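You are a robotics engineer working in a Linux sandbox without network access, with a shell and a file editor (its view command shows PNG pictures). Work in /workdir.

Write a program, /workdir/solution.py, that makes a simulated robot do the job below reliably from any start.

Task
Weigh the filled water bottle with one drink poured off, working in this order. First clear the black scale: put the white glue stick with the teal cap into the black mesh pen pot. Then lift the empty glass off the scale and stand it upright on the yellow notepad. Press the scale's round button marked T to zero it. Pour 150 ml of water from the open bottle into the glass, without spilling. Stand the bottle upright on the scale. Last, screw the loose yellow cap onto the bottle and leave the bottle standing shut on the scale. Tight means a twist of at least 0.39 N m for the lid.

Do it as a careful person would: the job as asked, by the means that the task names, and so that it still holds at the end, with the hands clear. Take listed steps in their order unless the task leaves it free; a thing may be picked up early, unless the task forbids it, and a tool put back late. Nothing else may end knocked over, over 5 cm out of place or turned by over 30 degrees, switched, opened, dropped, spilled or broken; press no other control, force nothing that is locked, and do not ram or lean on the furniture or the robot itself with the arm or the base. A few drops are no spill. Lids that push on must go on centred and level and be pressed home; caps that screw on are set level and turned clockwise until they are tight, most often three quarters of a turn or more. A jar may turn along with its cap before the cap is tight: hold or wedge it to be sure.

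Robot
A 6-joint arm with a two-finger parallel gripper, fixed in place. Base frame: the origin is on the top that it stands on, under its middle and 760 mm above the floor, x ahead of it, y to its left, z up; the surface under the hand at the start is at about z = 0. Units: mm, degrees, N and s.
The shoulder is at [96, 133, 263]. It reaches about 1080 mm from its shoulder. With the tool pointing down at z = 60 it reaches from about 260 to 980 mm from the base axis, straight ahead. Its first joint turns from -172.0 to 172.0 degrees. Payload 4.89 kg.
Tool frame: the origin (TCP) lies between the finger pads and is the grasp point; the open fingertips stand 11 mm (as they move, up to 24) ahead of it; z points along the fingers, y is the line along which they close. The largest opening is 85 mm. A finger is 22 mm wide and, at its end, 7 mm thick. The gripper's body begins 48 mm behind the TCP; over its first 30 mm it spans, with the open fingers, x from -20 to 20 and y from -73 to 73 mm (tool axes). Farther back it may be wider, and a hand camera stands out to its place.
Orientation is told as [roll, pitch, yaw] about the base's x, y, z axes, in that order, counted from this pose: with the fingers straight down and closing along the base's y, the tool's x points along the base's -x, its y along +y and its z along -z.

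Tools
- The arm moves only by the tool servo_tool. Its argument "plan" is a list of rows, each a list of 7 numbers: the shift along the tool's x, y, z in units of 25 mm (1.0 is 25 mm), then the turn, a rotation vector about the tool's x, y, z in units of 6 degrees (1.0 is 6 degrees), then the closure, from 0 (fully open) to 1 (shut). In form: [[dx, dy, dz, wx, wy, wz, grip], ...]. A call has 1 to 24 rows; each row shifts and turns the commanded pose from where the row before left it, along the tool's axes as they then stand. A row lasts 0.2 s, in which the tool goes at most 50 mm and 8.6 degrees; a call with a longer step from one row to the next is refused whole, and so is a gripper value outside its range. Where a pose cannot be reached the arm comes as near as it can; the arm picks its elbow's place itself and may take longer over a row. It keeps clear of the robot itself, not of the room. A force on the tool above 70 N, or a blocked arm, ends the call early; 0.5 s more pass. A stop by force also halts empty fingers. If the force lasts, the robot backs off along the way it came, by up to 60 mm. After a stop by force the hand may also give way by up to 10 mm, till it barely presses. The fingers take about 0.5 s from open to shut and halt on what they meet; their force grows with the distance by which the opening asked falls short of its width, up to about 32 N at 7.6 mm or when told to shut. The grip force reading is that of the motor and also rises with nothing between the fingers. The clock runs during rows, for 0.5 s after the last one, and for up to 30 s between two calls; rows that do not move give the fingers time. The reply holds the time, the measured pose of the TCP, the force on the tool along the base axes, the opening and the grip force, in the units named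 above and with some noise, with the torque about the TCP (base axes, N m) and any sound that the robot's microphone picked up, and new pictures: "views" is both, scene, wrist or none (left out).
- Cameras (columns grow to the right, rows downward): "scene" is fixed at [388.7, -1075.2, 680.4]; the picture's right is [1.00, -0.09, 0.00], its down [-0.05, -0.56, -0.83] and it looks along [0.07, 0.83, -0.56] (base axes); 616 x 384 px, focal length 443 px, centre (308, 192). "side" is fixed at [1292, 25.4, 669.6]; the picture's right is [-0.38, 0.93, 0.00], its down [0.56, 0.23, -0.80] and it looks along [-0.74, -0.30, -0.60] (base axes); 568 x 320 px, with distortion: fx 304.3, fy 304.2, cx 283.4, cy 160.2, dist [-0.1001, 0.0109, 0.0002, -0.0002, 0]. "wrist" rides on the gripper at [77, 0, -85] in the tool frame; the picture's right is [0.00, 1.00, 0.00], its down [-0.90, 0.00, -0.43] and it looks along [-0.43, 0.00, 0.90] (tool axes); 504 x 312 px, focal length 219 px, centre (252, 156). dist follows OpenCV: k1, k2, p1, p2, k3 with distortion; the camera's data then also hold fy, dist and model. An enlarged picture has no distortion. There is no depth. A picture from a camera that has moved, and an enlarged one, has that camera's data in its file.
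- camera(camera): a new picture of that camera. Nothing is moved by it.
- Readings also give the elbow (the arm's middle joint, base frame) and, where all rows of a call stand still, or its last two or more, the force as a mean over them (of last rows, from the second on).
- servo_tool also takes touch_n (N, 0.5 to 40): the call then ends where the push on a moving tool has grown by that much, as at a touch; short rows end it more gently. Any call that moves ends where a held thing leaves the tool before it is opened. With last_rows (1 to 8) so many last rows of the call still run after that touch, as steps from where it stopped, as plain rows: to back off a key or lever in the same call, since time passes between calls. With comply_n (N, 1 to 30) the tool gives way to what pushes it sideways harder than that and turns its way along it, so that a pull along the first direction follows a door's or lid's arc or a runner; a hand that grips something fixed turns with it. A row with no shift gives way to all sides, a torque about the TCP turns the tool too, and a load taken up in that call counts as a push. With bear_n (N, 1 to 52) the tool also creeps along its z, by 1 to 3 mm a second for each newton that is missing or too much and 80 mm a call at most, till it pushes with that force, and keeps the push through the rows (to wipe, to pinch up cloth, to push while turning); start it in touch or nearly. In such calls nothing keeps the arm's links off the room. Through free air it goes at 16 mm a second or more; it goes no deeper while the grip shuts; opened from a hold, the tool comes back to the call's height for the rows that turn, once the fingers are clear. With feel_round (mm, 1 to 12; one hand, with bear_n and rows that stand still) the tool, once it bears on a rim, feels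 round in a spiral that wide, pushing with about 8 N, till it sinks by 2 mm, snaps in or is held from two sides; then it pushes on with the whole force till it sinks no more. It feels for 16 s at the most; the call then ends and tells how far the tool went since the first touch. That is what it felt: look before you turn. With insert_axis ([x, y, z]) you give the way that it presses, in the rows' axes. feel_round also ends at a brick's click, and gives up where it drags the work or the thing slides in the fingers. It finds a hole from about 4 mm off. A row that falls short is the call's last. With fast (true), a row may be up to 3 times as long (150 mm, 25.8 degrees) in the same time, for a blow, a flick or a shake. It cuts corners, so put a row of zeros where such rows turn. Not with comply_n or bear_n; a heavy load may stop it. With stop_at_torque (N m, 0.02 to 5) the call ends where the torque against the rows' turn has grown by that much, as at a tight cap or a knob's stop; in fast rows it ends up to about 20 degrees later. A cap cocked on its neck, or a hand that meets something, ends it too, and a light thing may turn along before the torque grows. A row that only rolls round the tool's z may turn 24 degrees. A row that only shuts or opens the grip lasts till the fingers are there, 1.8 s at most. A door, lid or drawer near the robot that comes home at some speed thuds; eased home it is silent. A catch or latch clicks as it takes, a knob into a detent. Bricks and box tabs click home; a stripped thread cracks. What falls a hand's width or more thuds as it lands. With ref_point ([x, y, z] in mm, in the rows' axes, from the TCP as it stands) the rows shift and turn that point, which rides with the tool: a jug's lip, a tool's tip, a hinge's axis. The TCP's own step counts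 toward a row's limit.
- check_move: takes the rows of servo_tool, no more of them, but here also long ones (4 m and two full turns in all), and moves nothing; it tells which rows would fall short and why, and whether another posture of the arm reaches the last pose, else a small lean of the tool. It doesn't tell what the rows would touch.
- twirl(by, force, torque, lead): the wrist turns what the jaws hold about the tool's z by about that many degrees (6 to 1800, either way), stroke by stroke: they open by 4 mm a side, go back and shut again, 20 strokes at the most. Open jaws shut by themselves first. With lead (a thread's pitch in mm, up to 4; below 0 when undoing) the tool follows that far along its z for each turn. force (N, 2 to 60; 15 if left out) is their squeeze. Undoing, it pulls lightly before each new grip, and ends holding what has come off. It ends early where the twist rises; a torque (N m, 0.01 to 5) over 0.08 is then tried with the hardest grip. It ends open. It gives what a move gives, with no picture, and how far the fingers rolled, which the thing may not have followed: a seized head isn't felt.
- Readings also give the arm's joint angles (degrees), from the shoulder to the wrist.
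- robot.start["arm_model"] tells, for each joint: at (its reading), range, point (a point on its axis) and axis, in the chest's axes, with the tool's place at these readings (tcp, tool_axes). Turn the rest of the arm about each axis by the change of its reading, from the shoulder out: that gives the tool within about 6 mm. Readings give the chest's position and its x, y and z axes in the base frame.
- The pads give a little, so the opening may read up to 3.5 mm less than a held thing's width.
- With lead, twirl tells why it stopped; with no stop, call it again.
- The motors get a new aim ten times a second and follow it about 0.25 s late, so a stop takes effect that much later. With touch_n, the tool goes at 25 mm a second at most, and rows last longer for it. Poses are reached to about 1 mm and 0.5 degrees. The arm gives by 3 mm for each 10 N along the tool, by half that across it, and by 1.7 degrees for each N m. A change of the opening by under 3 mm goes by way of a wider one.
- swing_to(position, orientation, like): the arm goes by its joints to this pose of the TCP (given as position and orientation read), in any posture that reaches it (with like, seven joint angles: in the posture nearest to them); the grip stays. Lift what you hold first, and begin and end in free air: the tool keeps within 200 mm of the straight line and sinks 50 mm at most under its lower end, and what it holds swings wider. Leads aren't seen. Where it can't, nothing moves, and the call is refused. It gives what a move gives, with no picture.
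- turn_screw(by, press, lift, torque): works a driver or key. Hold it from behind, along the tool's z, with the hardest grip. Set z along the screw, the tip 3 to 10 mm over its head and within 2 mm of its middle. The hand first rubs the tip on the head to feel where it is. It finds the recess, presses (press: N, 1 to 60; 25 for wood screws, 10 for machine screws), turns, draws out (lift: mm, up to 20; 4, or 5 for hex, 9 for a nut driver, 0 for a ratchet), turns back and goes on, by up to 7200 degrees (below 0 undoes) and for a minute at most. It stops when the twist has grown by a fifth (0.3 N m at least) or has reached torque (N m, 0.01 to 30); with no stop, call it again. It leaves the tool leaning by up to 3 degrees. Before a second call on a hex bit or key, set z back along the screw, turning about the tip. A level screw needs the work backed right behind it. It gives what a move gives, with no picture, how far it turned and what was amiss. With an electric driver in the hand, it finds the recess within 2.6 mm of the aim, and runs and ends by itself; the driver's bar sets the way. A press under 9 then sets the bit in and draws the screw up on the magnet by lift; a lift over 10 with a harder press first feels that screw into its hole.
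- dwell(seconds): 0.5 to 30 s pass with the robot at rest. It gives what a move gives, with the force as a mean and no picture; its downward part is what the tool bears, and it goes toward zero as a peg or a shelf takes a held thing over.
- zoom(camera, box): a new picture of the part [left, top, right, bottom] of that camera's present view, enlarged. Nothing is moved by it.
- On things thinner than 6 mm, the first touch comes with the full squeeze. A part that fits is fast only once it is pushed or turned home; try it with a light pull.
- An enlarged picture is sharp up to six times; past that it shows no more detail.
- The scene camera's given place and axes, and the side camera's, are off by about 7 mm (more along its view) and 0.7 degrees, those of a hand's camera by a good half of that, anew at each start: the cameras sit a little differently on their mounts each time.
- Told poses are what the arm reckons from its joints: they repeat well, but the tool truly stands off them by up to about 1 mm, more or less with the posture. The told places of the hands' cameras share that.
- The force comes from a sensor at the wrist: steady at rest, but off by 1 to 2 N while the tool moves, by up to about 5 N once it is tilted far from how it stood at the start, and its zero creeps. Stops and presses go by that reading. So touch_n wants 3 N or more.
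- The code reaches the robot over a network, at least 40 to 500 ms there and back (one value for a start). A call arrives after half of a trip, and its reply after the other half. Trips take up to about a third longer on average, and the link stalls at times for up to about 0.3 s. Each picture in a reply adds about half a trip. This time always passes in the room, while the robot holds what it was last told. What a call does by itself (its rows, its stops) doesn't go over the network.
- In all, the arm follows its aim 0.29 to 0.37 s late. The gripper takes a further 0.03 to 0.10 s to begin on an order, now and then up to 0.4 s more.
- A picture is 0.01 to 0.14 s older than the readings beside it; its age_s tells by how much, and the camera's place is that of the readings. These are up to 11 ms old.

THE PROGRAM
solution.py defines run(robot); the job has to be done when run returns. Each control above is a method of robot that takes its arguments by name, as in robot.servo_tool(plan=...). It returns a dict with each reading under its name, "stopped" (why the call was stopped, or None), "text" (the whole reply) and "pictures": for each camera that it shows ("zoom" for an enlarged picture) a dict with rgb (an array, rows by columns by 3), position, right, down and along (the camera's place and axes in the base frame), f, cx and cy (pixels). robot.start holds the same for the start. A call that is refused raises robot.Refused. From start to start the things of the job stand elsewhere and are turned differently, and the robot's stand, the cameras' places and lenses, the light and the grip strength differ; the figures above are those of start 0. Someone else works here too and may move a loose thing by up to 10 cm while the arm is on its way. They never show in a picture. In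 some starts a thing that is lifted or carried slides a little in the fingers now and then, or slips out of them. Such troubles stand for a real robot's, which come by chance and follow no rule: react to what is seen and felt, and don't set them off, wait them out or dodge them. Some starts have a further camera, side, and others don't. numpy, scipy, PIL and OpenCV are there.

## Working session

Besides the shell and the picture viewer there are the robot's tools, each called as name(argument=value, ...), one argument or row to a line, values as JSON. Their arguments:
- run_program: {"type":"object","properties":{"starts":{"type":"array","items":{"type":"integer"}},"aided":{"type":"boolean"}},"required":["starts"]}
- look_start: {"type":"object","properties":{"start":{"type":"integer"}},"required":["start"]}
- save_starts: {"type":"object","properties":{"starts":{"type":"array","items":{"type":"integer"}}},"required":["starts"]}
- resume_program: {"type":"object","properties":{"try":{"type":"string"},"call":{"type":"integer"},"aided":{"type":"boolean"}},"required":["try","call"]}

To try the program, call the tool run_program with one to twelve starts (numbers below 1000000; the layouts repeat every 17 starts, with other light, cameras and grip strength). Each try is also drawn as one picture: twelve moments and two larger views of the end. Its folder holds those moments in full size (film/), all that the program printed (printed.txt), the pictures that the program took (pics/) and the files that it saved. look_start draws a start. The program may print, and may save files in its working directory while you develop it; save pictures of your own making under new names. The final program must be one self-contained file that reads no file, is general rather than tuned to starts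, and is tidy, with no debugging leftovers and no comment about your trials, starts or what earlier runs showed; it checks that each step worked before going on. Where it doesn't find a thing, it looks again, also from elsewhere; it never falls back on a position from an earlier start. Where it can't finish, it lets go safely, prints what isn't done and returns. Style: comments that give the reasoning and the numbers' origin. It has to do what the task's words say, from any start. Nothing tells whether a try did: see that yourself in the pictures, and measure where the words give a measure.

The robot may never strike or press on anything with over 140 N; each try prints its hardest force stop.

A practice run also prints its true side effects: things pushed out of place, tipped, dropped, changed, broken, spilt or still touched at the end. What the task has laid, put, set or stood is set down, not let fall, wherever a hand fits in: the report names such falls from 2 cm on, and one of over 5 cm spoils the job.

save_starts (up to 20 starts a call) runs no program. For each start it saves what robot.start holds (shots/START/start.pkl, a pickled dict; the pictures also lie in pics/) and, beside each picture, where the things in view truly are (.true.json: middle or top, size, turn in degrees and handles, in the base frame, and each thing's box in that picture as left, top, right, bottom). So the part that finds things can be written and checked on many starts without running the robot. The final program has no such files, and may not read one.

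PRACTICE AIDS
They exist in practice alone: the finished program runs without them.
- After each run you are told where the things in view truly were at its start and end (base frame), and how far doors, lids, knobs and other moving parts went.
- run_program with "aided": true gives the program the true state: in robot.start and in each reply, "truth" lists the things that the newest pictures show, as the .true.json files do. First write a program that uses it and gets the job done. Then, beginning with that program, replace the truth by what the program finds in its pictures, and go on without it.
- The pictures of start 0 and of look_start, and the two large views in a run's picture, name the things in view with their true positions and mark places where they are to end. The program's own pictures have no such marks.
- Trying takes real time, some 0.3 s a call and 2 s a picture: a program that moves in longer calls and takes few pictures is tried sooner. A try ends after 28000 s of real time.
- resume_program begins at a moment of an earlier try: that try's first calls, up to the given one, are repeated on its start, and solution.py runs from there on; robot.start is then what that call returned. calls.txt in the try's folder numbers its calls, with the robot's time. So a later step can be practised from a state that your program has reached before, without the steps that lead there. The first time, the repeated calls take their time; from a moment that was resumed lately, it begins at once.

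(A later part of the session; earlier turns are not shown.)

```bash
cd /workdir/dev; python3 summ.py ../runs/022* | cut -c1-170; grep -h "STEP close\|INJECT" ../runs/022*/log.txt
```

```text
== ../runs/022_start0
    # saw scale [648.6, -371.4, 0.0] belief 1.29 err [-1.4, -6.4, 0.0] after 35 41.4 s
    # saw pad [878.7, -224.7, 0.0] belief 1.66 err [-1.5, -7.2, 0.0] after 35 41.4 s
    # saw pot [916.5, -444.7, 0.0] belief 1.46 err [0.5, -5.7, 0.0] after 35 41.4 s
   50 91.2 sv  1 p 615.6,-280.1,259.8 o 1.2,-21.9,-40.6 F 0.73,-1,0.55 M 0.17,0.15,0 w 38.4 0.1 | heard: thud
   # TROUBLE Dropped what was held has left the fingers
   # weak stick 11 [771.4, -216.5, 0.0] 0.76
    # saw pot [909.6, -443.6, 0.0] belief 1.29 err [-6.4, -4.6, 0.0] after 93 179.0 
    moved glue stick [903.0, -447.0, 55.0] -> [900.0, -448.0, 53.0] tilt 180 yaw 170.0 | after 99 190.3 sv  1 p 888.8,-456.4,112.9 o -0.1,-55,30.
   # TROUBLE Lost the stick is not to be seen in the pot
   217 394.2 sv  1 p 409.6,-373.8,215.1 o 14.6,-4.7,-7.2 F -0.42,0.4,0.08 M -0.08,-0.06,-0.03 w 45.2 0.1 | heard: thud
   # TROUBLE Dropped what was held has left the fingers
   333 612.7 sv  8 p 646.4,-347.2,260 o 1.3,0.3,41.5 F -0.3,-0.5,0.6 M 0.03,-0.1,-0.03 w 14.8 0.4 | stopped in row 8: the held thing left the tool; the commanded pose is 
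   touch 1.13 0.9 1.2 -0.5 -0.15 0.9 0.23 | hand 96.0/68.5 94.5/70.0 96.0/68.5 95.0/69.5 | belief sca 1.29 pad 1.52 pot 1.29 bot 1.42 gla 1.61 sti 1.25 cap 1.61
   twist 0.2 0.42 0.48 | dw 0.5 -4.86 -4.69 -4.44 -4.3 -3.69 0.06 | 340 625.5 
== ../runs/022_start1
   51 108.9 sv  1 p 796.5,-393.6,260.2 o -17.6,-37.4,31 F 0.43,-1.01,0.16 M 0.14,0.12,0.08 w 38.4 0.0 | heard: thud
   # TROUBLE Dropped what was held has left the fingers
   195 400.4 sv  1 p 581,-364.9,291.1 o 7.9,-6.2,77.7 F -0.34,-0.04,0.06 M -0.01,-0.02,0 w 45.2 0.0 | heard: thud
   # TROUBLE Dropped what was held has left the fingers
   289 584.9 sv  8 p 646.9,-348.1,259.2 o 1,0.4,35.3 F 0.5,-0.4,1.2 M 0.02,0,0.01 w 15.6 0.3 | stopped in row 8: the held thing left the tool; the commanded pose is now t
   touch -0.38 0.4 1.5 0.05 -0.5 0.03 | hand 94.5/70.0 95.0/70.0 95.5/69.5 95.5/69.0 | belief sca 1.25 pad 1.60 pot 1.62 bot 1.18 gla 1.27 sti 1.21 cap 1.75
   twist 0.24 0.37 0.47 0.5 | dw 0.33 -3.79 -3.44 -2.92 -2.52 -2.83 -2.61 0.1 | 296 599.0 
== ../runs/022_start2
    # saw pad [789.5, -290.7, 0.0] belief 1.68 err [-4.7, 1.8, 0.0] after 35 53.7 s
   50 108.7 sv  1 p 675.7,-283.6,260.2 o -12.5,-25.7,-47 F -0.4,-0.69,-0.5 M 0.02,-0.04,0.04 w 38.3 0.1 | heard: thud
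   # TROUBLE Dropped what was held has left the fingers
   191 413.5 sv  1 p 549.1,-361.1,299.6 o -10,11.4,85.2 F 0.08,-0.06,-0.63 M -0.07,0.03,-0.01 w 45.1 0.1 | heard: thud
   # TROUBLE Dropped what was held has left the fingers
   # TROUBLE Trouble there is no clear way to the spare place
   # weak cap 11 [659.8, -272.4, 18.0] 0.6
   # TROUBLE Trouble there is no clear way to the spare place
   # weak cap 11 [660.6, -272.4, 18.0] 0.61
   # TROUBLE Trouble there is no clear way to the spare place
   # weak cap 11 [660.1, -272.8, 18.0] 0.62
   # TROUBLE Trouble there is no clear way to the spare place
   # weak cap 11 [659.4, -272.5, 18.0] 0.64
   # TROUBLE Trouble there is no clear way to the spare place
   touch -1.14 0.7 0.5 | hand 96.5/69.5 96.5/69.5 96.0/70.0 96.0/69.0 | belief sca 1.27 pad 1.58 pot 1.54 bot 1.12 gla 1.37 sti 1.39 cap 1.61
   twist | dw -0.35 -5.98 -5.87 -5.23 -4.98 -4.49 -0.6 | 336 770.0 
== ../runs/022_start3
   50 103.7 sv  1 p 869.6,-333.7,258.9 o 7.3,-44.2,-44.5 F -1.36,0.21,-0.09 M -0.01,-0.12,0.04 w 38.4 0.0 | heard: thud
   # TROUBLE Dropped what was held has left the fingers
   # TROUBLE Lost the stick is not to be seen in the pot
   219 440.2 sv  1 p 471.4,-376.5,243 o -1.6,11.3,23.8 F -0.3,-0.59,0.56 M 0.08,-0.05,-0.02 w 45.2 0.1 | heard: thud
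   # TROUBLE Dropped what was held has left the fingers
   295 589.3 sv  8 p 641,-345.1,258.2 o 1.3,0,47.4 F -0.3,-0.3,1.7 M 0.1,-0.02,-0.02 w 15.3 0.0 | stopped in row 8: the held thing left the tool; the commanded pose is no
   316 627.3 sv  8 p 644.8,-345.3,258.5 o -0.1,1.5,-42.8 F 0.6,-0.4,0.4 M 0.06,0.07,-0.01 w 15.3 0.1 | stopped in row 8: the held thing left the tool; the commanded pose 
   touch -0.48 1.4 -0.4 -0.9 -0.97 -1.27 | hand 95.5/70.0 94.5/71.0 95.0/70.0 95.0/70.5 | belief sca 1.35 pad 1.62 pot 1.42 bot 1.36 gla 1.50 sti 1.65 cap 1.79
   twist 0.23 0.32 0.4 0.49 | dw 0.02 -3.73 -3.28 -2.63 -2.16 -2.26 0.42 | 323 643.2 
== ../runs/022_start5
   # TROUBLE Dropped what was held has left the fingers
   191 407.2 sv  1 p 424.4,-332.3,246.5 o 5.2,5.6,28.2 F 0.08,-0.51,-0.56 M 0.09,0.02,-0.02 w 45.3 0.1 | heard: thud
   # TROUBLE Dropped what was held has left the fingers
   269 565.1 sv  8 p 590.2,-293.9,259.2 o 1.2,0.7,37.3 F -0.1,-0.1,-0.9 M 0.01,0,-0.01 w 15.6 0.0 | stopped in row 8: the held thing left the tool; the commanded pose is 
   touch -1.34 0.3 0.4 0.3 -0.07 | hand 96.5/68.5 97.0/68.0 95.0/70.0 96.5/68.5 | belief sca 1.30 pad 1.64 pot 1.53 bot 1.18 gla 1.31 sti 1.38 cap 1.78
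   twist 0.28 0.4 0.48 0.43 | dw -2.37 -9.02 -9.2 -8.91 -9.7 -8.06 -0.65 | 276 580.0 
== ../runs/022_start7
   51 119.8 sv  1 p 863.2,-384.7,223.8 o 1.6,-3.2,-52 F 0.21,-0.17,0.37 M 0,0.05,0.03 w 38.4 0.2 | heard: thud
   # TROUBLE Dropped what was held has left the fingers
   190 431.3 sv  1 p 430.6,-375.3,225.3 o -5.1,-13,-12.5 F -0.49,1.05,0.57 M -0.19,-0.08,-0.03 w 45.6 0.0 | heard: thud
   # TROUBLE Dropped what was held has left the fingers
   # weak cap 11 [580.4, -275.2, 18.0] 0.72
    moved lid [438.0, -351.0, 16.0] -> [441.0, -351.0, 16.0] tilt 90 yaw -170.0 | after 239 549.2 sv  1 p 441.4,-369.5,25.6 o 0.1,-44.8,99
   309 717.0 sv  8 p 648.9,-346.2,259.3 o 1.4,0.5,29.7 F 0,0.4,2.4 M -0.13,-0.07,0 w 15.2 0.2 | stopped in row 8: the held thing left the tool; the commanded pose is now 
   touch 0.66 -0.1 0.0 -0.3 0.15 -0.6 -0.17 | hand 96.0/69.5 98.0/68.0 97.5/68.5 97.0/68.5 | belief sca 1.35 pad 1.62 pot 1.61 bot 1.42 gla 1.52 sti 1.62 cap 1.43
   twist 0.26 0.35 0.43 0.47 0.47 | dw 0.37 -4.71 -4.37 -4.12 -3.32 0.59 | 316 734.8 
# INJECT stick [615.6, -280.1, 259.8]
# STEP close_bottle cpu 61.5 MB 331
# INJECT cap [409.6, -373.9, 215.2]
# INJECT stick [796.5, -393.6, 260.4]
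# STEP close_bottle cpu 45.11 MB 332
# INJECT cap [581.0, -364.9, 291.1]
# INJECT stick [675.7, -283.4, 260.3]
# STEP close_bottle cpu 46.0 MB 326
# INJECT cap [549.1, -361.1, 299.6]
# INJECT stick [869.6, -333.8, 259.0]
# STEP close_bottle cpu 51.62 MB 333
# INJECT cap [471.3, -376.5, 243.2]
# INJECT stick [757.5, -300.4, 178.8]
# STEP close_bottle cpu 44.23 MB 329
# INJECT cap [424.4, -332.4, 246.5]
# INJECT stick [863.2, -384.8, 224.0]
# STEP close_bottle cpu 47.47 MB 330
# INJECT cap [430.6, -375.3, 225.4]
```

```bash
cd /workdir/dev; ls; wc -l src/*; ls ../runs | tail -20; cat build.sh
```

```text
a.out
b.out
base0.py
build.sh
cfg_.py
data.py
devlog.py
disp.py
e1.py
e2.py
e3.py
e4.py
e5.py
e6.py
e7.py
e8.py
e_1.py
e_2.py
e_3.py
e_4.py
e_5.py
e_6.py
ed.py
exp_head.py
eye_truth.py
favg.pkl
hooks.py
inj.py
mkresume.py
offl.py
pourlib.py
r_.py
refcal.pkl
refcal.py
s1.py
s10.py
s11.py
s12.py
s13.py
s14.py
s15.py
s16.py
s17.py
s18.py
s2.py
s20.py
s21.py
s22.py
s23.py
s3.py
s4.py
s5.py
s6.py
s7.py
s8.py
s9.py
slides.py
src
src_old3
src_old4
summ.py
t1.py
t2.py
t3.py
t4.out
t4.py
t5.py
t6.py
t7.py
t8.py
t9.py
tr.py
tri.py
tw.py
v1.py
v2.py
v3.py
v4.py
v5.py
v6.py
vz.py
x1.py
x2.py
x3.py
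   85 src/10_geometry.py
   34 src/15_things.py
   99 src/20_kin.py
   89 src/25_room.py
  167 src/27_paths.py
  220 src/28_ways.py
  104 src/30_arm.py
   96 src/40_views.py
  229 src/42_shapes.py
   64 src/44_stereo.py
  220 src/46_eye.py
  200 src/50_porter.py
  244 src/60_job.py
 1851 total
017_start19
017_start20
017_start21
017_start22
017_start23
017_start24
017_start25
017_start26
017_start27
017_start28
018_start25
019_start25
020_start25
021_start25
022_start0
022_start1
022_start2
022_start3
022_start5
022_start7
#!/bin/bash
# usage: build.sh dev|final [extra hook files]
cd /workdir/dev
if [ "$1" = final ]; then cat src/*.py > ../solution.py
else shift; cat src/*.py hooks.py "$@" > ../solution.py; fi
python3 -m py_compile ../solution.py && wc -l ../solution.py; rm -rf ../__pycache__
```

```bash
cd /workdir/dev; cat src/10_geometry.py src/15_things.py src/20_kin.py src/25_room.py
```

```text
import contextlib
import itertools
import math
from collections import namedtuple

import cv2
import numpy as np
from scipy import ndimage, optimize
from scipy.spatial import cKDTree
from scipy.spatial.transform import Rotation

UP = np.array([0.0, 0.0, 1.0])
CUBE = np.array(list(itertools.product((-1.0, 1.0), repeat=3)))
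FINGERS_DOWN = np.diag([-1.0, 1.0, -1.0])  # tool axes at roll = pitch = yaw = 0


class Trouble(Exception):
    """A step could not be done; the text says why."""


# --------------------------------------------------------------------------
# Geometry. A pose is (position, axes); a path is (positions, axes) as arrays.
# --------------------------------------------------------------------------

def turn(axis, degrees):
    axis = np.asarray(axis, float)
    return Rotation.from_rotvec(axis / np.linalg.norm(axis) * math.radians(degrees)).as_matrix()


def heading(degrees):
    return np.array([math.cos(math.radians(degrees)), math.sin(math.radians(degrees)), 0.0])


def bearing(vector):
    return math.degrees(math.atan2(vector[1], vector[0]))


def wrap(degrees):
    return (degrees + 180.0) % 360.0 - 180.0


def at_height(point, z):
    return np.array([point[0], point[1], z], float)


def apart(a, b):
    """Horizontal distance."""
    return math.hypot(a[0] - b[0], a[1] - b[1])


def tool_axes(azimuth, lean, camera_on_top=False):
    """Fingers leaning `lean` degrees from straight down towards `azimuth`, closing level."""
    axes = turn(UP, azimuth) @ turn([0, 1, 0], -lean) @ FINGERS_DOWN
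    return axes @ turn(UP, 180) if camera_on_top else axes


def straight(start, end, step=12.0):
    """Path along a straight line, turning the short way, sampled every `step` mm or 3 degrees."""
    spin = Rotation.from_matrix(start[1].T @ end[1]).as_rotvec()
    count = max(np.linalg.norm(end[0] - start[0]) / step, np.degrees(np.linalg.norm(spin)) / 3)
    share = np.linspace(0, 1, int(count) + 2)[:, None]
    return (start[0] + share * (end[0] - start[0]),
            start[1] @ Rotation.from_rotvec(share * spin).as_matrix())


def chain(*paths):
    return np.concatenate([p[0] for p in paths]), np.concatenate([p[1] for p in paths])


def through(*poses):
    return chain(*[straight(a, b) for a, b in zip(poses, poses[1:])])


def backwards(path):
    return path[0][::-1], path[1][::-1]


def pose_of(path, index):
    return path[0][index], path[1][index]


def shifted(pose, by):
    return pose[0] + by, pose[1]


# --------------------------------------------------------------------------
# The things of the job: their make, in mm. Where they are comes from pictures alone.
# Each is given by its foot: the point under its middle, on whatever it rests on.
# --------------------------------------------------------------------------

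STICK_RADIUS, STICK_HEIGHT, STICK_CAP = 12.4, 97.0, 40.0
POT_RADIUS, POT_HEIGHT, POT_FLOOR = 40.0, 98.0, 4.0
GLASS_RADIUS, GLASS_HEIGHT = 39.0, 92.0
GLASS_FLOOR, GLASS_BORE = 16.0, 3.8  # the second in ml for each mm of water
PAD_SIZE, PAD_HEIGHT = (105.0, 127.0), 8.0  # its yellow sheet, without the binding
SCALE_SIZE, SCALE_HEIGHT = (167.0, 216.0), 18.0  # its top, inside the rounded edge
# Places on the scale, from its middle: to the right and away from someone who reads it.
PAN, BUTTON, DISPLAY = (0.0, 18.0), (55.0, -86.0), (0.0, -86.0)
DISPLAY_SIZE, BUTTON_HEIGHT = (61.0, 25.0), 21.0
CAP_RADIUS, CAP_HEIGHT = 16.0, 13.0
BOTTLE_HEIGHT, LIP_RADIUS = 213.0, 13.0
COLLAR_RADIUS, COLLAR_HEIGHT = 15.5, 199.6  # the yellow ring under the thread
CAP_TOP = BOTTLE_HEIGHT + 4.3  # over the bottle's foot, once the cap is screwed down
BOTTLE_OUTLINE = np.array([(0, 32), (140, 32), (190, 16.5), (202, 16.5), (203, 14), (213, 14)])

# Upright cylinders (radius, height) that enclose each thing, for the collision tests.
BULK = {"stick": [(13, STICK_HEIGHT)], "pot": [(41, POT_HEIGHT + 4)], "cap": [(17, CAP_HEIGHT)],
        "glass": [(41, GLASS_HEIGHT)], "bottle": [(33, 165), (22, 190), (18, BOTTLE_HEIGHT + 4)]}
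# Mean radius and length of the things that may be taken up again after a fall.
SIZES = {"stick": (STICK_RADIUS, STICK_HEIGHT), "glass": (37.5, GLASS_HEIGHT),
         "cap": (CAP_RADIUS, CAP_HEIGHT)}


def middle_height(name, tilt):
    """A thing's tilt is 0 when it stands, 90 when it lies and 180 when it is upside down."""
    radius, length = SIZES[name]
    return radius if tilt == 90 else length / 2


# --------------------------------------------------------------------------
# The arm's kinematics and shape. Lengths are those of robot.start["arm_model"].
# Joints: base, shoulder, elbow, wrist 1, wrist 2, wrist 3, in degrees as read.
# --------------------------------------------------------------------------

SHOULDER = np.array([60.0, 0.0, 263.0])  # where the first two axes cross
UPPER_ARM, FOREARM, WRIST_SIDE, WRIST_LINK, HAND = 425.0, 392.0, 134.0, 100.0, 242.0
# The model's ranges, a few degrees short of each end, and short of the stretched elbow.
JOINT_LOW = np.array([-165.0, -90.0, 10.0, -60.0, -165.0, -171.0])
JOINT_HIGH = np.array([165.0, 107.0, 158.0, 268.0, 165.0, 171.0])
WRIST_LOCK = 0.25  # sine of wrist 2 below which wrists 1 and 3 line up and would spin


def arm_frames(joints):
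    """Points and directions of the links for an array of joint sets."""
    q1, q2, q3, q4, q5, q6 = np.radians(np.atleast_2d(joints)).T[:, :, None]
    out = np.hstack([np.cos(q1), np.sin(q1), 0 * q1])
    left = np.cross(UP, out)

    def in_plane(angle):
        return out * np.sin(angle) + UP * np.cos(angle)

    elbow = SHOULDER + UPPER_ARM * in_plane(q2)
    wrist1 = elbow + FOREARM * in_plane(q2 + q3)
    link = in_plane(q2 + q3 - q4 + np.pi / 2)
    z = in_plane(q2 + q3 - q4 + np.pi) * np.sin(q5) + left * np.cos(q5)
    x = -link * np.cos(q6) - np.cross(z, link) * np.sin(q6)
    tcp = wrist1 + WRIST_SIDE * left + WRIST_LINK * link + HAND * z
    return dict(left=left, elbow=elbow, wrist1=wrist1, link=link, tcp=tcp,
                axes=np.stack([x, np.cross(z, x), z], axis=2))


def solve_joints(path, flipped):
    """Joint sets (elbow up) along a path, or None if the arm cannot follow it smoothly.

    With the wrist as at the start the arm reaches farthest with the fingers down. Flipped,
    wrist 1 is above the hand, so the hand can lie level close to the desk.
    """
    tcp, axes = np.reshape(path[0], (-1, 3)), np.reshape(path[1], (-1, 3, 3))
    x, z = axes[:, :, 0], axes[:, :, 2]
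    centre = tcp - HAND * z - SHOULDER
    radius = np.hypot(centre[:, 0], centre[:, 1])
    if radius.min() < WRIST_SIDE + 40:
        return None
    q1 = np.arctan2(centre[:, 1], centre[:, 0]) - np.arcsin(WRIST_SIDE / radius)
    out = np.stack([np.cos(q1), np.sin(q1), 0 * q1], axis=1)
    sign = -1.0 if flipped else 1.0
    q5 = sign * np.arccos(np.clip(np.sum(z * np.cross(UP, out), axis=1), -1, 1))
    pitch = np.arctan2(-sign * z[:, 2], sign * np.sum(z * out, axis=1))
    link = out * np.sin(pitch)[:, None] + UP * np.cos(pitch)[:, None]
    wrist1 = centre - WRIST_LINK * link
    ahead, high = np.sum(wrist1 * out, axis=1), wrist1[:, 2]
    bend = (ahead ** 2 + high ** 2 - UPPER_ARM ** 2 - FOREARM ** 2) / (2 * UPPER_ARM * FOREARM)
    if np.abs(bend).max() > 1 or np.abs(np.sin(q5)).min() < WRIST_LOCK:
        return None
    q3 = np.arccos(bend)
    q2 = np.arctan2(ahead, high) - np.arctan2(FOREARM * np.sin(q3), UPPER_ARM + FOREARM * bend)
    q6 = np.arctan2(-np.sum(x * np.cross(z, link), axis=1), -np.sum(x * link, axis=1))
    joints = np.degrees(np.stack([q1, q2, q3, q2 + q3 + np.pi / 2 - pitch, q5, q6], axis=1))
    joints[:, 3] = (joints[:, 3] + 76) % 360 - 76  # the gap in its range lies at -76
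    jumps = len(joints) > 1 and np.abs(np.diff(joints, axis=0)).max() > 25
    return None if jumps or (joints < JOINT_LOW).any() or (joints > JOINT_HIGH).any() else joints


def fingertip(opening):
    """How far the tips stand ahead of the TCP: they swing on 57 mm links, from 11 to 24 mm."""
    return math.sqrt(57.0 ** 2 - (opening / 2 - 6) ** 2) - 33.3


WRIST_BALLS, BODY_BALLS = 7, 11  # how many of the balls below stand for the wrist, the hand's body


def hand_balls(opening):
    """Balls (x, y, z, radius; tool axes) round the gripper, its camera and the last link."""
    tip, half = fingertip(opening), opening / 2
    balls = [(83, 0, -95, 21), (55, 0, -108, 13), (-42, 0, -100, 20), (-42, 0, -122, 20),
             (0, 0, -70, 25)] + [(0, 0, z, 43) for z in range(-108, -270, -32)]
    for side in (-1, 1):
        balls += [(5, side * (half + 3), tip - 6, 7), (-5, side * (half + 3), tip - 6, 7),
                  (0, side * (half + 5), tip - 20, 12), (0, side * (half + 8), tip - 38, 15),
                  (0, side * (half / 2 + 31), tip - 60, 20), (0, side * 50, -72, 24)]
    return np.array(balls, float)


def arm_balls(joints, carried):
    """Centres (set, ball, 3) and radii of the arm's links and of balls that ride on the tool."""
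    f = arm_frames(joints)
    side = f["wrist1"] + WRIST_SIDE * f["left"]
    links = [(SHOULDER + (f["elbow"] - SHOULDER) * s + 138 * f["left"], 64) for s in (.5, .75)]
    links += [(f["elbow"] + s * f["left"], 72) for s in (0, 70, 140)]
    links += [(f["elbow"] + (f["wrist1"] - f["elbow"]) * s, 54) for s in np.arange(1, 8) / 8]
    links += [(f["elbow"] + (f["wrist1"] - f["elbow"]) * 1.04, 58)]
    links += [(f["wrist1"] + s * f["left"], 52) for s in (-20, 30, 80)]
    links += [(side + s * f["link"], 50) for s in (-20, 20, 60)]
    riding = f["tcp"][:, None] + np.einsum("nij,mj->nmi", f["axes"], carried[:, :3])
    return (np.concatenate([np.stack([c for c, _ in links], axis=1), riding], axis=1),
            np.concatenate([[r for _, r in links], carried[:, 3]]))


class Room:
    """Where things stand, and how closely a planned path passes them."""

    # The robot's own column and the mast on its stand, as (x, y, radius, top), and the stand.
    FIXED = [(60, 0, 85, 330), (-81, -160, 45, 1500)]
    STAND_MIDDLE, STAND_HALF = np.array([15.0, -22.0, 50.0]), np.array([150.0, 170.0, 50.0])
    WINDOW = 250.0  # y of the window's grille, which the elbow nears when the arm folds back

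    def __init__(self):
        self.feet = {}       # thing -> its foot
        self.turns = {}      # thing -> bearing of its shorter side, or of its top if it lies
        self.tilts = {}      # thing -> its tilt
        self.upset = set()   # things that may have fallen over
        self.spares = []     # places on the desk to which a fallen cap may be brought
        self.clutter = None  # search tree of points on everything else that stands up

    def on_scale(self, place, height):
        yaw = self.turns["scale"]
        return (at_height(self.feet["scale"], height)
                + place[0] * heading(yaw) + place[1] * heading(yaw + 90))

    def cap_on_bottle(self):
        return self.feet["cap"][2] > BOTTLE_HEIGHT - CAP_HEIGHT

    def within(self, name, size, places):
        """Whether (x, y) places lie on the scale or the pad, given its size."""
        yaw = self.turns[name]
        local = (places - self.feet[name][:2]) @ turn(UP, yaw)[:2, :2]
        return (np.abs(local) <= np.divide(size, 2)).all(axis=-1)

    def ground(self, name, places, tilt):
        """The height at which a thing would rest at (x, y) places; NaN where another stands."""
        heights = np.zeros(len(places))
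        if name in BULK:
            for base, size, height in (("scale", SCALE_SIZE, SCALE_HEIGHT),
                                       ("pad", PAD_SIZE, PAD_HEIGHT)):
                if base in self.feet:
                    heights[self.within(base, size, places)] = height
        if name == "glass" and "pot" in self.feet:  # their rims look alike
            heights[np.linalg.norm(places - self.feet["pot"][:2], axis=1) < POT_RADIUS] = np.nan
        if name == "cap" and "bottle" in self.feet:
            bottle = self.feet["bottle"]
            heights[np.linalg.norm(places - bottle[:2], axis=1) < 25] = (
                np.nan if tilt else bottle[2] + CAP_TOP - CAP_HEIGHT)
        return heights

    def gaps(self, centres, radii, ignore):
        """Distance of each ball from the nearest obstacle above the desk."""
        box = np.abs(centres - self.STAND_MIDDLE) - self.STAND_HALF
        gap = np.linalg.norm(np.maximum(box, 0), axis=-1) + np.minimum(box.max(axis=-1), 0)
        gap = np.minimum(gap, self.WINDOW - centres[..., 1])
        standing = [(foot[0], foot[1], radius, foot[2] + height)
                    for name, foot in self.feet.items() if name not in ignore
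                    for radius, height in BULK.get(name, ())]
        for x, y, radius, top in standing + self.FIXED:
            side = np.hypot(centres[..., 0] - x, centres[..., 1] - y) - radius
            over = centres[..., 2] - top
            gap = np.minimum(gap, np.hypot(np.maximum(side, 0), np.maximum(over, 0))
                             + np.minimum(np.maximum(side, over), 0))
        if self.clutter is not None:
            gap = np.minimum(gap, self.clutter.query(centres, distance_upper_bound=115)[0])
        return gap - radii

    def clearance(self, path, flipped, opening, load=(), ignore=()):
        """Least gap at each pose of a path in mm; minus infinity if the arm cannot follow it.

        `load` holds balls round a carried thing. Only the links and the gripper's body are
        tested against the desk itself, since fingers and load are meant to go down to it.
        """
        joints = solve_joints(path, flipped)
        if joints is None:
            return np.array([-math.inf])
        carried = np.vstack([hand_balls(opening), np.reshape(load, (-1, 4))])
        centres, radii = arm_balls(joints, carried)
        links = len(radii) - len(carried)
        body = slice(0, links + BODY_BALLS)
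        arm = slice(0, links - WRIST_BALLS)
        front = np.r_[links:links + BODY_BALLS - 4, links + BODY_BALLS:len(radii)]
        itself = (np.linalg.norm(centres[:, arm, None] - centres[:, None, front], axis=-1)
                  - radii[arm, None] - radii[front])
        gaps = np.min([self.gaps(centres[:, 2:], radii[2:], ignore).min(axis=1),
                       (centres[:, body, 2] - radii[body]).min(axis=1),
                       itself.min(axis=(1, 2)) + 10], axis=0)
        if "scale" in self.feet:  # beside it, the fingertips would catch on its edge
            caught = self.within("scale", np.add(SCALE_SIZE, 18), centres[..., :2])
            gaps[(caught & (centres[..., 2] < SCALE_HEIGHT)).any(axis=1)] = -1
        return gaps
```

```bash
cd /workdir/dev; cat src/27_paths.py src/28_ways.py src/30_arm.py
```

```text
# --------------------------------------------------------------------------
# Planning
# --------------------------------------------------------------------------

AMPLE = 35.0  # a gap in mm beyond which more room is worth nothing
TIGHT = 3.0   # the least gap that is driven at all; the balls are already generous

# How an upright thing is held: the tool's lean, the distance from the thing's top down to the
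# grasp, how far that lies ahead of the TCP, a price in mm of clearance for awkward holds, the
# tool's roll and the wrist's posture.
Hold = namedtuple("Hold", "lean depth ahead price camera_on_top flipped",
                  defaults=(0, 0, 0, 0, False, False))
# One stop of the hand: it looks from the first pose of the path `inward`, works at its last
# pose and leaves by `outward`. `key` tells the same visit again once the target is seen better.
Visit = namedtuple("Visit", "inward outward key")
# A kind of stop at the thing `target`. ways(room, hold, axes) lists its visits for a tool
# orientation; `opening` is the widest that the fingers are there.
Stage = namedtuple("Stage", "target ways opening")
# A thing to be carried: its holds, load(hold) giving balls round it, the width at which the
# fingers meet it, and its stages, of which the first takes it up.
Errand = namedtuple("Errand", "name holds load width stages")


def joint_path(start, end):
    frames = arm_frames(np.linspace(start, end, int(np.abs(end - start).max() / 2) + 2))
    return frames["tcp"], frames["axes"]


def level_path(start, end, long_way):
    """Path that turns the tool about the vertical only, the wrist circling the robot's column."""
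    ends = np.array([p - HAND * axes[:, 2] - SHOULDER for p, axes in (start, end)])
    swing = wrap(bearing(ends[1]) - bearing(ends[0]))
    spin = wrap(bearing((end[1] @ start[1].T)[:, 0]) - swing)
    spin += swing - (math.copysign(360, spin) if long_way else 0)
    share = np.linspace(0, 1, int(max(np.linalg.norm(ends[1] - ends[0]) / 12, abs(spin) / 2)) + 2)
    radius = np.interp(share, [0, 1], np.hypot(ends[:, 0], ends[:, 1]))
    angle = np.radians(bearing(ends[0]) + swing * share)
    centre = np.stack([radius * np.cos(angle), radius * np.sin(angle),
                       np.interp(share, [0, 1], ends[:, 2])], axis=1)
    axes = Rotation.from_rotvec(np.outer(share * spin, UP), degrees=True).as_matrix() @ start[1]
    return centre + SHOULDER + HAND * axes[:, :, 2], axes


def best_route(room, start, end, flipped, opening, load=(), ignore=()):
    """The best of a few up, across and down routes: (clearance, path).

    A load goes as low as it can and the tool keeps its lean, so that the load stays upright.
    An empty hand, or one that has to turn its load over, prefers to pass above the bottle's height.
    """
    best, best_merit = (-math.inf, None), -math.inf
    level = len(load) > 0 and start[1][2] @ end[1][2] > 0.95
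    for height in (0, 150, 200, 260, 320, 380, 440, 520) if level else (290, 380, 460, 540, 0):
        a, b = [(at_height(p, max(p[2], height)), axes) for p, axes in (start, end)]
        if level:
            crossings = [level_path(a, b, long_way) for long_way in (False, True)]
        else:
            joints = [solve_joints(pose, flipped) for pose in (a, b)]
            if joints[0] is None or joints[1] is None:
                continue
            crossings = [joint_path(joints[0][0], joints[1][0])]
        for crossing in crossings:
            path = chain(straight(start, a), crossing, straight(b, end))
            gaps = np.minimum(room.clearance(path, flipped, opening, load, ignore), AMPLE)
            # All routes share their ends, which may be the tightest places; so the mean counts too.
            merit = gaps.min() + gaps.mean()
            if merit > best_merit + 3:  # a later route has to be worth it
                best, best_merit = (gaps.min(), path), merit
        if best[0] >= AMPLE:
            break
    return best


def visit_clearance(room, errand, stage, hold, visit):
    """The stage's own target and the carried thing are no obstacles: the visit is made for them."""
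    ignore = (errand.name, stage.target)
    load = () if stage.target == errand.name else errand.load(hold)
    gap = room.clearance(visit.inward, hold.flipped, stage.opening, load, ignore).min()
    if gap < TIGHT:
        return gap
    return min(gap, room.clearance(visit.outward, hold.flipped, stage.opening, (), ignore).min())


def ranked_visits(room, errand, stage, hold):
    """The best ways to make one stop, from all round: [(score, visit)], best first."""
    found = []
    for azimuth in range(-180, 180, 10):
        for visit in stage.ways(room, hold, azimuth):
            joints = solve_joints(pose_of(visit.inward, -1), hold.flipped)
            gap = -math.inf if joints is None else visit_clearance(room, errand, stage, hold, visit)
            if gap > TIGHT:
                # Among clear ways prefer a square wrist, far from its lock and its ends.
                strain = 3 * abs(math.cos(math.radians(joints[0, 4]))) + abs(joints[0, 5]) / 90
                found.append((min(gap, AMPLE) - strain, visit))
    return sorted(found, key=lambda entry: -entry[0])[:6]


def plan_errand(room, errand, holds, first=0, start=None):
    """Choose a hold and a visit for each stage so that the worst gap is as wide as it can be.

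    With the thing in the hand, it begins at stage `first` and pose `start`. Returns (hold, visits).
    """
    stages, best_score, best = errand.stages[first:], -math.inf, None
    for hold in sorted(holds, key=lambda h: h.price):
        if best_score >= AMPLE - 4 - hold.price:
            break
        options, legs = [], {}
        for stage in stages:
            options.append(ranked_visits(room, errand, stage, hold) if all(options) else [])
        combinations = sorted(itertools.product(*options), key=lambda c: (
            -min(score for score, _ in c), -sum(score for score, _ in c)))
        for combination in combinations[:40]:
            score = min(score for score, _ in combination) - hold.price
            visits = [visit for _, visit in combination]
            for index, visit in enumerate(visits):
                leave = pose_of(visits[index - 1].outward, -1) if index else start
                if leave is not None and score > best_score:
                    leg = (index, visits[index - 1].key if index else None, visit.key)
                    if leg not in legs:
                        legs[leg] = best_route(room, leave, pose_of(visit.inward, 0), hold.flipped,
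                                               errand.width, errand.load(hold), (errand.name,))[0]
                    score = min(score, legs[leg] - hold.price if legs[leg] > TIGHT else -math.inf)
            if score > best_score + 1:
                best_score, best = score, (hold, visits)
    if best is None:
        raise Trouble(f"there is no clear way to the {stages[-1].target}")
    return best


def hold_axes(hold, azimuth):
    return tool_axes(azimuth, hold.lean, hold.camera_on_top)


def grasp_at(top, hold, azimuth):
    """The tool's pose on an upright thing whose top is at `top`."""
    axes = hold_axes(hold, azimuth)
    return top - hold.depth * UP - hold.ahead * axes[:, 2], axes


def upright_load(hold, balls):
    """Balls round an upright thing, given as (depth below its top, radius), in tool axes."""
    position, axes = grasp_at(0, hold, 0)
    return np.array([[*(axes.T @ (-depth * UP - position)), radius] for depth, radius in balls])


def backed_off(pose, by):
    """The pose drawn back along the fingers, which keeps what was between them in view."""
    return shifted(pose, -by * pose[1][:, 2])


def tumbled(pose, about, azimuth):
    """The pose turned about a point by the quarter turn that lays an upright thing to `azimuth`."""
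    quarter = turn(heading(azimuth + 90), 90)
    return about + quarter @ (pose[0] - about), quarter @ pose[1]


def take_lying(name, ends):
    """Ways to take up a lying thing by one of its `ends` (0 for its top), as if it stood."""
    def ways(room, hold, end):
        if end in ends:
            radius, length = SIZES[name]
            middle, azimuth = room.feet[name] + radius * UP, room.turns[name] + end
            grasp = tumbled(grasp_at(middle + length / 2 * UP, hold, azimuth), middle, azimuth)
            yield Visit(straight(backed_off(grasp, 85), grasp),
                        straight(grasp, shifted(grasp, (length + 50) * UP)), end)
    return ways


# ---- the glue stick ----

# A far pot is reached only with a leaning hand. The more it leans, the nearer to its top the
# stick must be held, or the fingers would meet the pot's rim before the stick is down.
STICK_GRASPS = ((0, 10), (15, 10), (30, 10), (45, 4), (55, 2), (63, 2))
# The fingertips stand 23 mm ahead of the TCP here. They pass a standing stick's axis by 12 mm,
# a lying one's by 3 mm, which keeps their corners off the desk.
STICK_HOLDS = [Hold(lean, depth, 11.5, lean / 6 + (2 if on_top == (lean < 40) else 0), on_top)
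               for lean, depth in STICK_GRASPS for on_top in (False, True)]
LYING_STICK_HOLDS = [Hold(lean, depth, 20.0, abs(lean - 45) / 6 + 4 * on_top, on_top)
                     for lean, depth in STICK_GRASPS[2:] for on_top in (False, True)]


def stick_load(hold):
    return upright_load(hold, [(depth, 15) for depth in (12, 36, 60, 84)])


def take_stick(room, hold, azimuth):
    grasp = grasp_at(room.feet["stick"] + STICK_HEIGHT * UP, hold, azimuth)
    look = backed_off(grasp, 80 / math.cos(math.radians(hold.lean)) ** 0.5)
    yield Visit(straight(look, grasp), straight(grasp, shifted(grasp, 35 * UP)), azimuth)


def put_stick(room, hold, azimuth):
    # With a far pot, 8 mm off its middle towards the robot gains reach and still fits.
    nearer = 8 * heading(azimuth) if hold.lean > 40 else 0
    down = grasp_at(room.feet["pot"] + (POT_FLOOR + STICK_HEIGHT) * UP - nearer, hold, azimuth)
    over = shifted(down, (POT_HEIGHT + 35) * UP)
    # From straight above, a leaning hand would have the pot outside its camera's view.
    look = shifted(over, -130 * math.tan(math.radians(min(hold.lean, 55))) * heading(azimuth))
    yield Visit(through(look, over, down), straight(down, shifted(down, 70 * UP)), azimuth)


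STICK = Errand("stick", STICK_HOLDS, stick_load, 2 * STICK_RADIUS,
               [Stage("stick", take_stick, 52.0), Stage("pot", put_stick, 36.0)])
LYING_STICK = STICK._replace(holds=LYING_STICK_HOLDS, stages=[  # it may go in either way up
    Stage("stick", take_lying("stick", (0, -180)), 40.0), STICK.stages[1]])

# ---- the glass ----

GLASS_HOLDS = [Hold(lean, 14.0, price=lean / 6) for lean in (0, 15, 28, 40)]
LYING_GLASS_HOLDS = [Hold(lean, 14.0, price=4 * on_top, camera_on_top=on_top)
                     for lean in (30, 45, 60) for on_top in (False, True)]


def glass_load(hold):
    return upright_load(hold, [(20, 44), (60, 44)])


def take_glass(room, hold, azimuth):
    grasp = grasp_at(room.feet["glass"] + GLASS_HEIGHT * UP, hold, azimuth)
    yield Visit(straight(backed_off(grasp, 85), grasp),
                straight(grasp, shifted(grasp, 30 * UP)), azimuth)


def put_glass(room, hold, azimuth):
    down = grasp_at(room.feet["pad"] + (PAD_HEIGHT + GLASS_HEIGHT) * UP, hold, azimuth)
    over = shifted(down, 45 * UP)
    look = shifted(over, 30 * UP - 100 * math.tan(math.radians(hold.lean)) * heading(azimuth))
    yield Visit(through(look, over, down), straight(down, backed_off(down, 85)), azimuth)


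GLASS = Errand("glass", GLASS_HOLDS, glass_load, 2 * GLASS_RADIUS,
               [Stage("glass", take_glass, 85.0), Stage("pad", put_glass, 85.0)])
LYING_GLASS = GLASS._replace(holds=LYING_GLASS_HOLDS, stages=[
    Stage("glass", take_lying("glass", (0,)), 85.0), GLASS.stages[1]])

# ---- the scale's button ----


def press_button(room, hold, azimuth):
    touch = (room.on_scale(BUTTON, BUTTON_HEIGHT + fingertip(0)), hold_axes(hold, azimuth))
    over = shifted(touch, 90 * UP)
    yield Visit(straight(over, touch), straight(touch, over), azimuth)


TARE = Errand("scale", [Hold()], lambda hold: (), 0.0, [Stage("scale", press_button, 0.0)])

# ---- the bottle ----

# Held from the side on its label, a little above its centre of mass. A hand that dips by 10 to
# 20 degrees keeps the wrist over the things on the desk; with more, the palm would touch.
BOTTLE_HOLDS = [Hold(lean, 95.0, 0, price + (0 if flipped else 2), True, flipped)
                for lean, price in ((70, 0), (80, 3)) for flipped in (True, False)]
POUR_TILT = 85.3


def bottle_load(hold):
    return upright_load(hold, [(13, 18), (41, 25), (73, 34), (113, 34), (153, 34), (188, 36)])


def beside_bottle(foot, hold, azimuth):
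    """Paths to the grasp of a standing bottle: the empty hand's, and down with the bottle."""
    grasp = grasp_at(foot + BOTTLE_HEIGHT * UP, hold, azimuth)
    before = shifted(backed_off(grasp, 85), 20 * UP)
    return (through(shifted(before, 110 * UP), before, grasp),
            straight(shifted(grasp, 45 * UP), grasp))


def take_bottle(room, hold, azimuth):
    empty, loaded = beside_bottle(room.feet["bottle"], hold, azimuth)
    yield Visit(empty, backwards(loaded), azimuth)


def put_bottle(room, hold, azimuth):
    empty, loaded = beside_bottle(room.on_scale(PAN, SCALE_HEIGHT), hold, azimuth)
    yield Visit(loaded, backwards(empty), azimuth)


def pour_path(glass, toward, axes, lip, tilts):
    """Poses that tip the bottle towards `toward`, its lip as low over the glass as is safe.

    `lip` is the way from the TCP to the middle of the mouth while the bottle is upright. The
    lip ends 12 mm short of the glass's middle, since the stream leaps forward. The bottle's
    outline stays 14 mm from the rim and 45 mm over the desk, and it starts beside the glass.
    """
    ahead, tilts = heading(toward), np.asarray(tilts, float)
    sin, cos = np.sin(np.radians(tilts))[:, None], np.cos(np.radians(tilts))[:, None]
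    short = 12 + 70 * np.clip(1 - tilts[:, None] / 65, 0, 1) ** 1.5
    height = np.linspace(0, BOTTLE_HEIGHT, 72)
    along, out = height - BOTTLE_HEIGHT, np.interp(height, *BOTTLE_OUTLINE.T) - LIP_RADIUS
    outside = np.maximum(short - along * sin - out * cos - GLASS_RADIUS, 0)
    floor = np.where(outside < 14, glass[2] + GLASS_HEIGHT
                     + np.sqrt(np.maximum(14 ** 2 - outside ** 2, 0)), 45.0)
    edge = at_height(glass, 0) - short * ahead + np.outer((floor - along * cos + out * sin).max(1), UP)
    tipped = Rotation.from_rotvec(np.outer(tilts, np.cross(UP, ahead)), degrees=True).as_matrix()
    return edge - tipped @ (lip + LIP_RADIUS * ahead), tipped @ axes


def tilt_range(start, end):
    return np.linspace(start, end, int(abs(end - start) / 2.5) + 2)


def pour_out(room, hold, azimuth):
    # Tipping to either side puts one finger under the bottle, so it cannot pivot in the grip.
    for side in (-90, 90):
        path = pour_path(room.feet["glass"], azimuth + side, hold_axes(hold, azimuth),
                         hold.depth * UP, tilt_range(0, POUR_TILT + 4))
        beside = pose_of(path, 0)
        # From `beside` a finger hides the glass.
        look = shifted(beside, 20 * UP - 90 * heading(azimuth) - 35 * heading(azimuth + side))
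        yield Visit(chain(straight(look, beside), path), straight(beside, look), (azimuth, side))


BOTTLE = Errand("bottle", BOTTLE_HOLDS, bottle_load, 60.0, [
    Stage("bottle", take_bottle, 85.0), Stage("glass", pour_out, 60.0),
    Stage("scale", put_bottle, 85.0)])

# ---- the cap ----

CAP_GRIP = 25.5  # the TCP's height over the cap's foot: the fingertips end 3 mm above that foot
CAP_SEAT = BOTTLE_HEIGHT - 6.3  # where the cap's foot rests on the thread before it is turned
CAP_ROOM = 320.0  # degrees of wrist 3 kept free; the thread takes about three quarters of a turn


def cap_load(hold):
    return np.array([[0, 0, CAP_GRIP - CAP_HEIGHT / 2, CAP_RADIUS + 1]])


def take_cap(room, hold, azimuth):
    grasp = (room.feet["cap"] + CAP_GRIP * UP, hold_axes(hold, azimuth))
    yield Visit(straight(shifted(grasp, 110 * UP), grasp),
                straight(grasp, shifted(grasp, 40 * UP)), azimuth)


def put_cap(room, hold, azimuth):
    seat = (room.feet["bottle"] + (CAP_SEAT + CAP_GRIP) * UP, hold_axes(hold, azimuth))
    joints = solve_joints(seat, False)
    if joints is not None and joints[0, 5] + CAP_ROOM < JOINT_HIGH[5]:
        over = shifted(seat, 70 * UP)
        yield Visit(straight(over, seat), straight(seat, over), azimuth)


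def slanted_grasp(foot, tilt, hold, azimuth):
    """A grasp of the cap that leaves it a quarter turn's room: (the cap's middle, the pose).

    The cap sits near a corner of the pads, the one that is lowest while the cap lies flat. The
    fingertips then stay 2 mm off the desk both before and after the turn.
    """
    middle, axes = foot + middle_height("cap", tilt) * UP, hold_axes(hold, azimuth)
    return middle, (middle + axes @ [-6.4 if tilt == 90 else 6.4, 0, -hold.ahead], axes)


def take_fallen_cap(room, hold, azimuth):
    tilt = room.tilts["cap"]
    if tilt != 90 or azimuth == 0:  # on its edge it is taken from its closed side
        _, grasp = slanted_grasp(room.feet["cap"], tilt, hold,
                                 room.turns["cap"] + 180 if tilt == 90 else azimuth)
        yield Visit(straight(backed_off(grasp, 100), grasp),
                    straight(grasp, shifted(grasp, 40 * UP)), azimuth)


def put_fallen_cap(room, hold, azimuth):
    """Down on a spare place, after a quarter turn towards upright if it needs one."""
    tilt = room.tilts["cap"]
    for index, place in enumerate(room.spares):
        middle, down = slanted_grasp(place, tilt, hold, azimuth)
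        before = shifted(down, 40 * UP)
        if tilt:
            rise = middle_height("cap", tilt - 90) - middle_height("cap", tilt)
            down = shifted(tumbled(down, middle, azimuth), rise * UP)
        yield Visit(through(before, shifted(down, 40 * UP), down),
                    straight(down, backed_off(down, 70)), (azimuth, index))


CAP = Errand("cap", [Hold()], cap_load, 2 * CAP_RADIUS,
             [Stage("cap", take_cap, 52.0), Stage("bottle", put_cap, 52.0)])
FALLEN_CAP = CAP._replace(holds=[Hold(45, ahead=20.4, camera_on_top=True)], stages=[
    Stage("cap", take_fallen_cap, 46.0), Stage("spare place", put_fallen_cap, 42.0)])


def errand_for(room, name):
    """The errand that suits the way in which a thing rests now."""
    fallen = room.tilts[name] != 0
    if name == "cap":  # close to the bottle there is no room for the hand straight above it
        return FALLEN_CAP if fallen or apart(room.feet["cap"], room.feet["bottle"]) < 110 else CAP
    return {"stick": LYING_STICK if fallen else STICK, "glass": LYING_GLASS if fallen else GLASS,
            "scale": TARE, "bottle": BOTTLE}[name]


# --------------------------------------------------------------------------
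# Moving the arm
# --------------------------------------------------------------------------

class Dropped(Trouble):
    """The thing in the fingers has left them."""


class Arm:
    """The robot's controls in terms of poses and paths in the base frame."""

    def __init__(self, robot):
        self.robot = robot
        self.reading = robot.start
        self.grip = max(0.0, 1 - self.width / 85.0)  # the closure last asked for
        self.holding = False

    @property
    def pose(self):
        spin = Rotation.from_euler("xyz", self.reading["orientation"], degrees=True)
        return np.array(self.reading["position"], float), spin.as_matrix() @ FINGERS_DOWN

    @property
    def joints(self):
        return np.delete(self.reading["joint angles"], 2)  # the third entry is a dummy

    @property
    def flipped(self):
        return self.joints[4] < 0

    @property
    def width(self):
        return self.reading["width"]

    def call(self, control, **arguments):
        try:
            self.reading = {**self.reading, **getattr(self.robot, control)(**arguments)}
        except self.robot.Refused as reason:
            raise Trouble(f"the robot refused {control}: {reason}") from None
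        stopped = self.reading["stopped"]
        if self.holding and (self.width < 8 or "held thing left" in (stopped or "")):
            self.holding = False
            raise Dropped("what was held has left the fingers")
        return stopped

    def rows(self, poses):
        """servo_tool rows that lead from the present pose through the given ones."""
        plan, (position, axes) = [], self.pose
        for next_position, next_axes in zip(*poses):
            spin = Rotation.from_matrix(axes.T @ next_axes).as_rotvec(degrees=True)
            plan.append([*(axes.T @ (next_position - position) / 25), *(spin / 6), self.grip])
            position, axes = next_position, next_axes
        return np.array(plan).tolist()

    def follow(self, path, speed=200.0, spin=36.0, **options):
        """Run along a path at up to `speed` mm/s and `spin` degrees/s; returns why it stopped.

        Each call eases in and out, so that carried things do not swing or slosh.
        """
        positions, axes = path
        turns = Rotation.from_matrix(axes[:-1].transpose(0, 2, 1) @ axes[1:]).as_rotvec()
        cost = np.maximum(np.linalg.norm(np.diff(positions, axis=0), axis=1) / speed,
                          np.degrees(np.linalg.norm(turns, axis=1)) / spin) / 0.2 + 1e-6
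        rows_needed = np.concatenate([[0], np.cumsum(cost)])
        calls = math.ceil(rows_needed[-1] / 20)
        length = rows_needed[-1] / calls
        count = math.ceil(length) + 3
        pace = np.minimum(np.minimum(np.arange(count), np.arange(count)[::-1]) + 1, 4)
        for part in range(calls):
            marks = (part + np.cumsum(pace) / pace.sum()) * length
            where = np.interp(marks, rows_needed, np.arange(len(positions)))
            index = np.minimum(where.astype(int), len(turns) - 1)
            share = (where - index)[:, None]
            stopped = self.call("servo_tool", plan=self.rows((
                positions[index] + share * (positions[index + 1] - positions[index]),
                axes[index] @ Rotation.from_rotvec(share * turns[index]).as_matrix())), **options)
            if stopped:
                return stopped
        return None

    def move(self, pose, **options):
        return self.follow(straight(self.pose, pose), **options)

    def set_opening(self, opening):
        self.grip = float(np.clip(1 - opening / 85.5, 0, 1))
        self.call("servo_tool", plan=[[0, 0, 0, 0, 0, 0, self.grip]])
        return self.width

    def force(self, seconds=0.5):
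        self.call("dwell", seconds=seconds)
        return np.array(self.reading["mean force"])

    def nudge(self, shift, spin, rest=0):
        """Shift and turn the commanded pose, which under load is not the measured one."""
        axes = self.pose[1]
        row = [*(axes.T @ shift / 50), *(axes.T @ spin / 12), self.grip]
        return self.call("servo_tool", plan=[row] * 2 + [[0] * 6 + [self.grip]] * rest)

    def swing(self, pose, joints):
        angles = Rotation.from_matrix(pose[1] @ FINGERS_DOWN).as_euler("xyz", degrees=True)
        return self.call("swing_to", position=pose[0].tolist(), orientation=angles.tolist(),
                         like=np.insert(joints, 2, 0.0).tolist())
```

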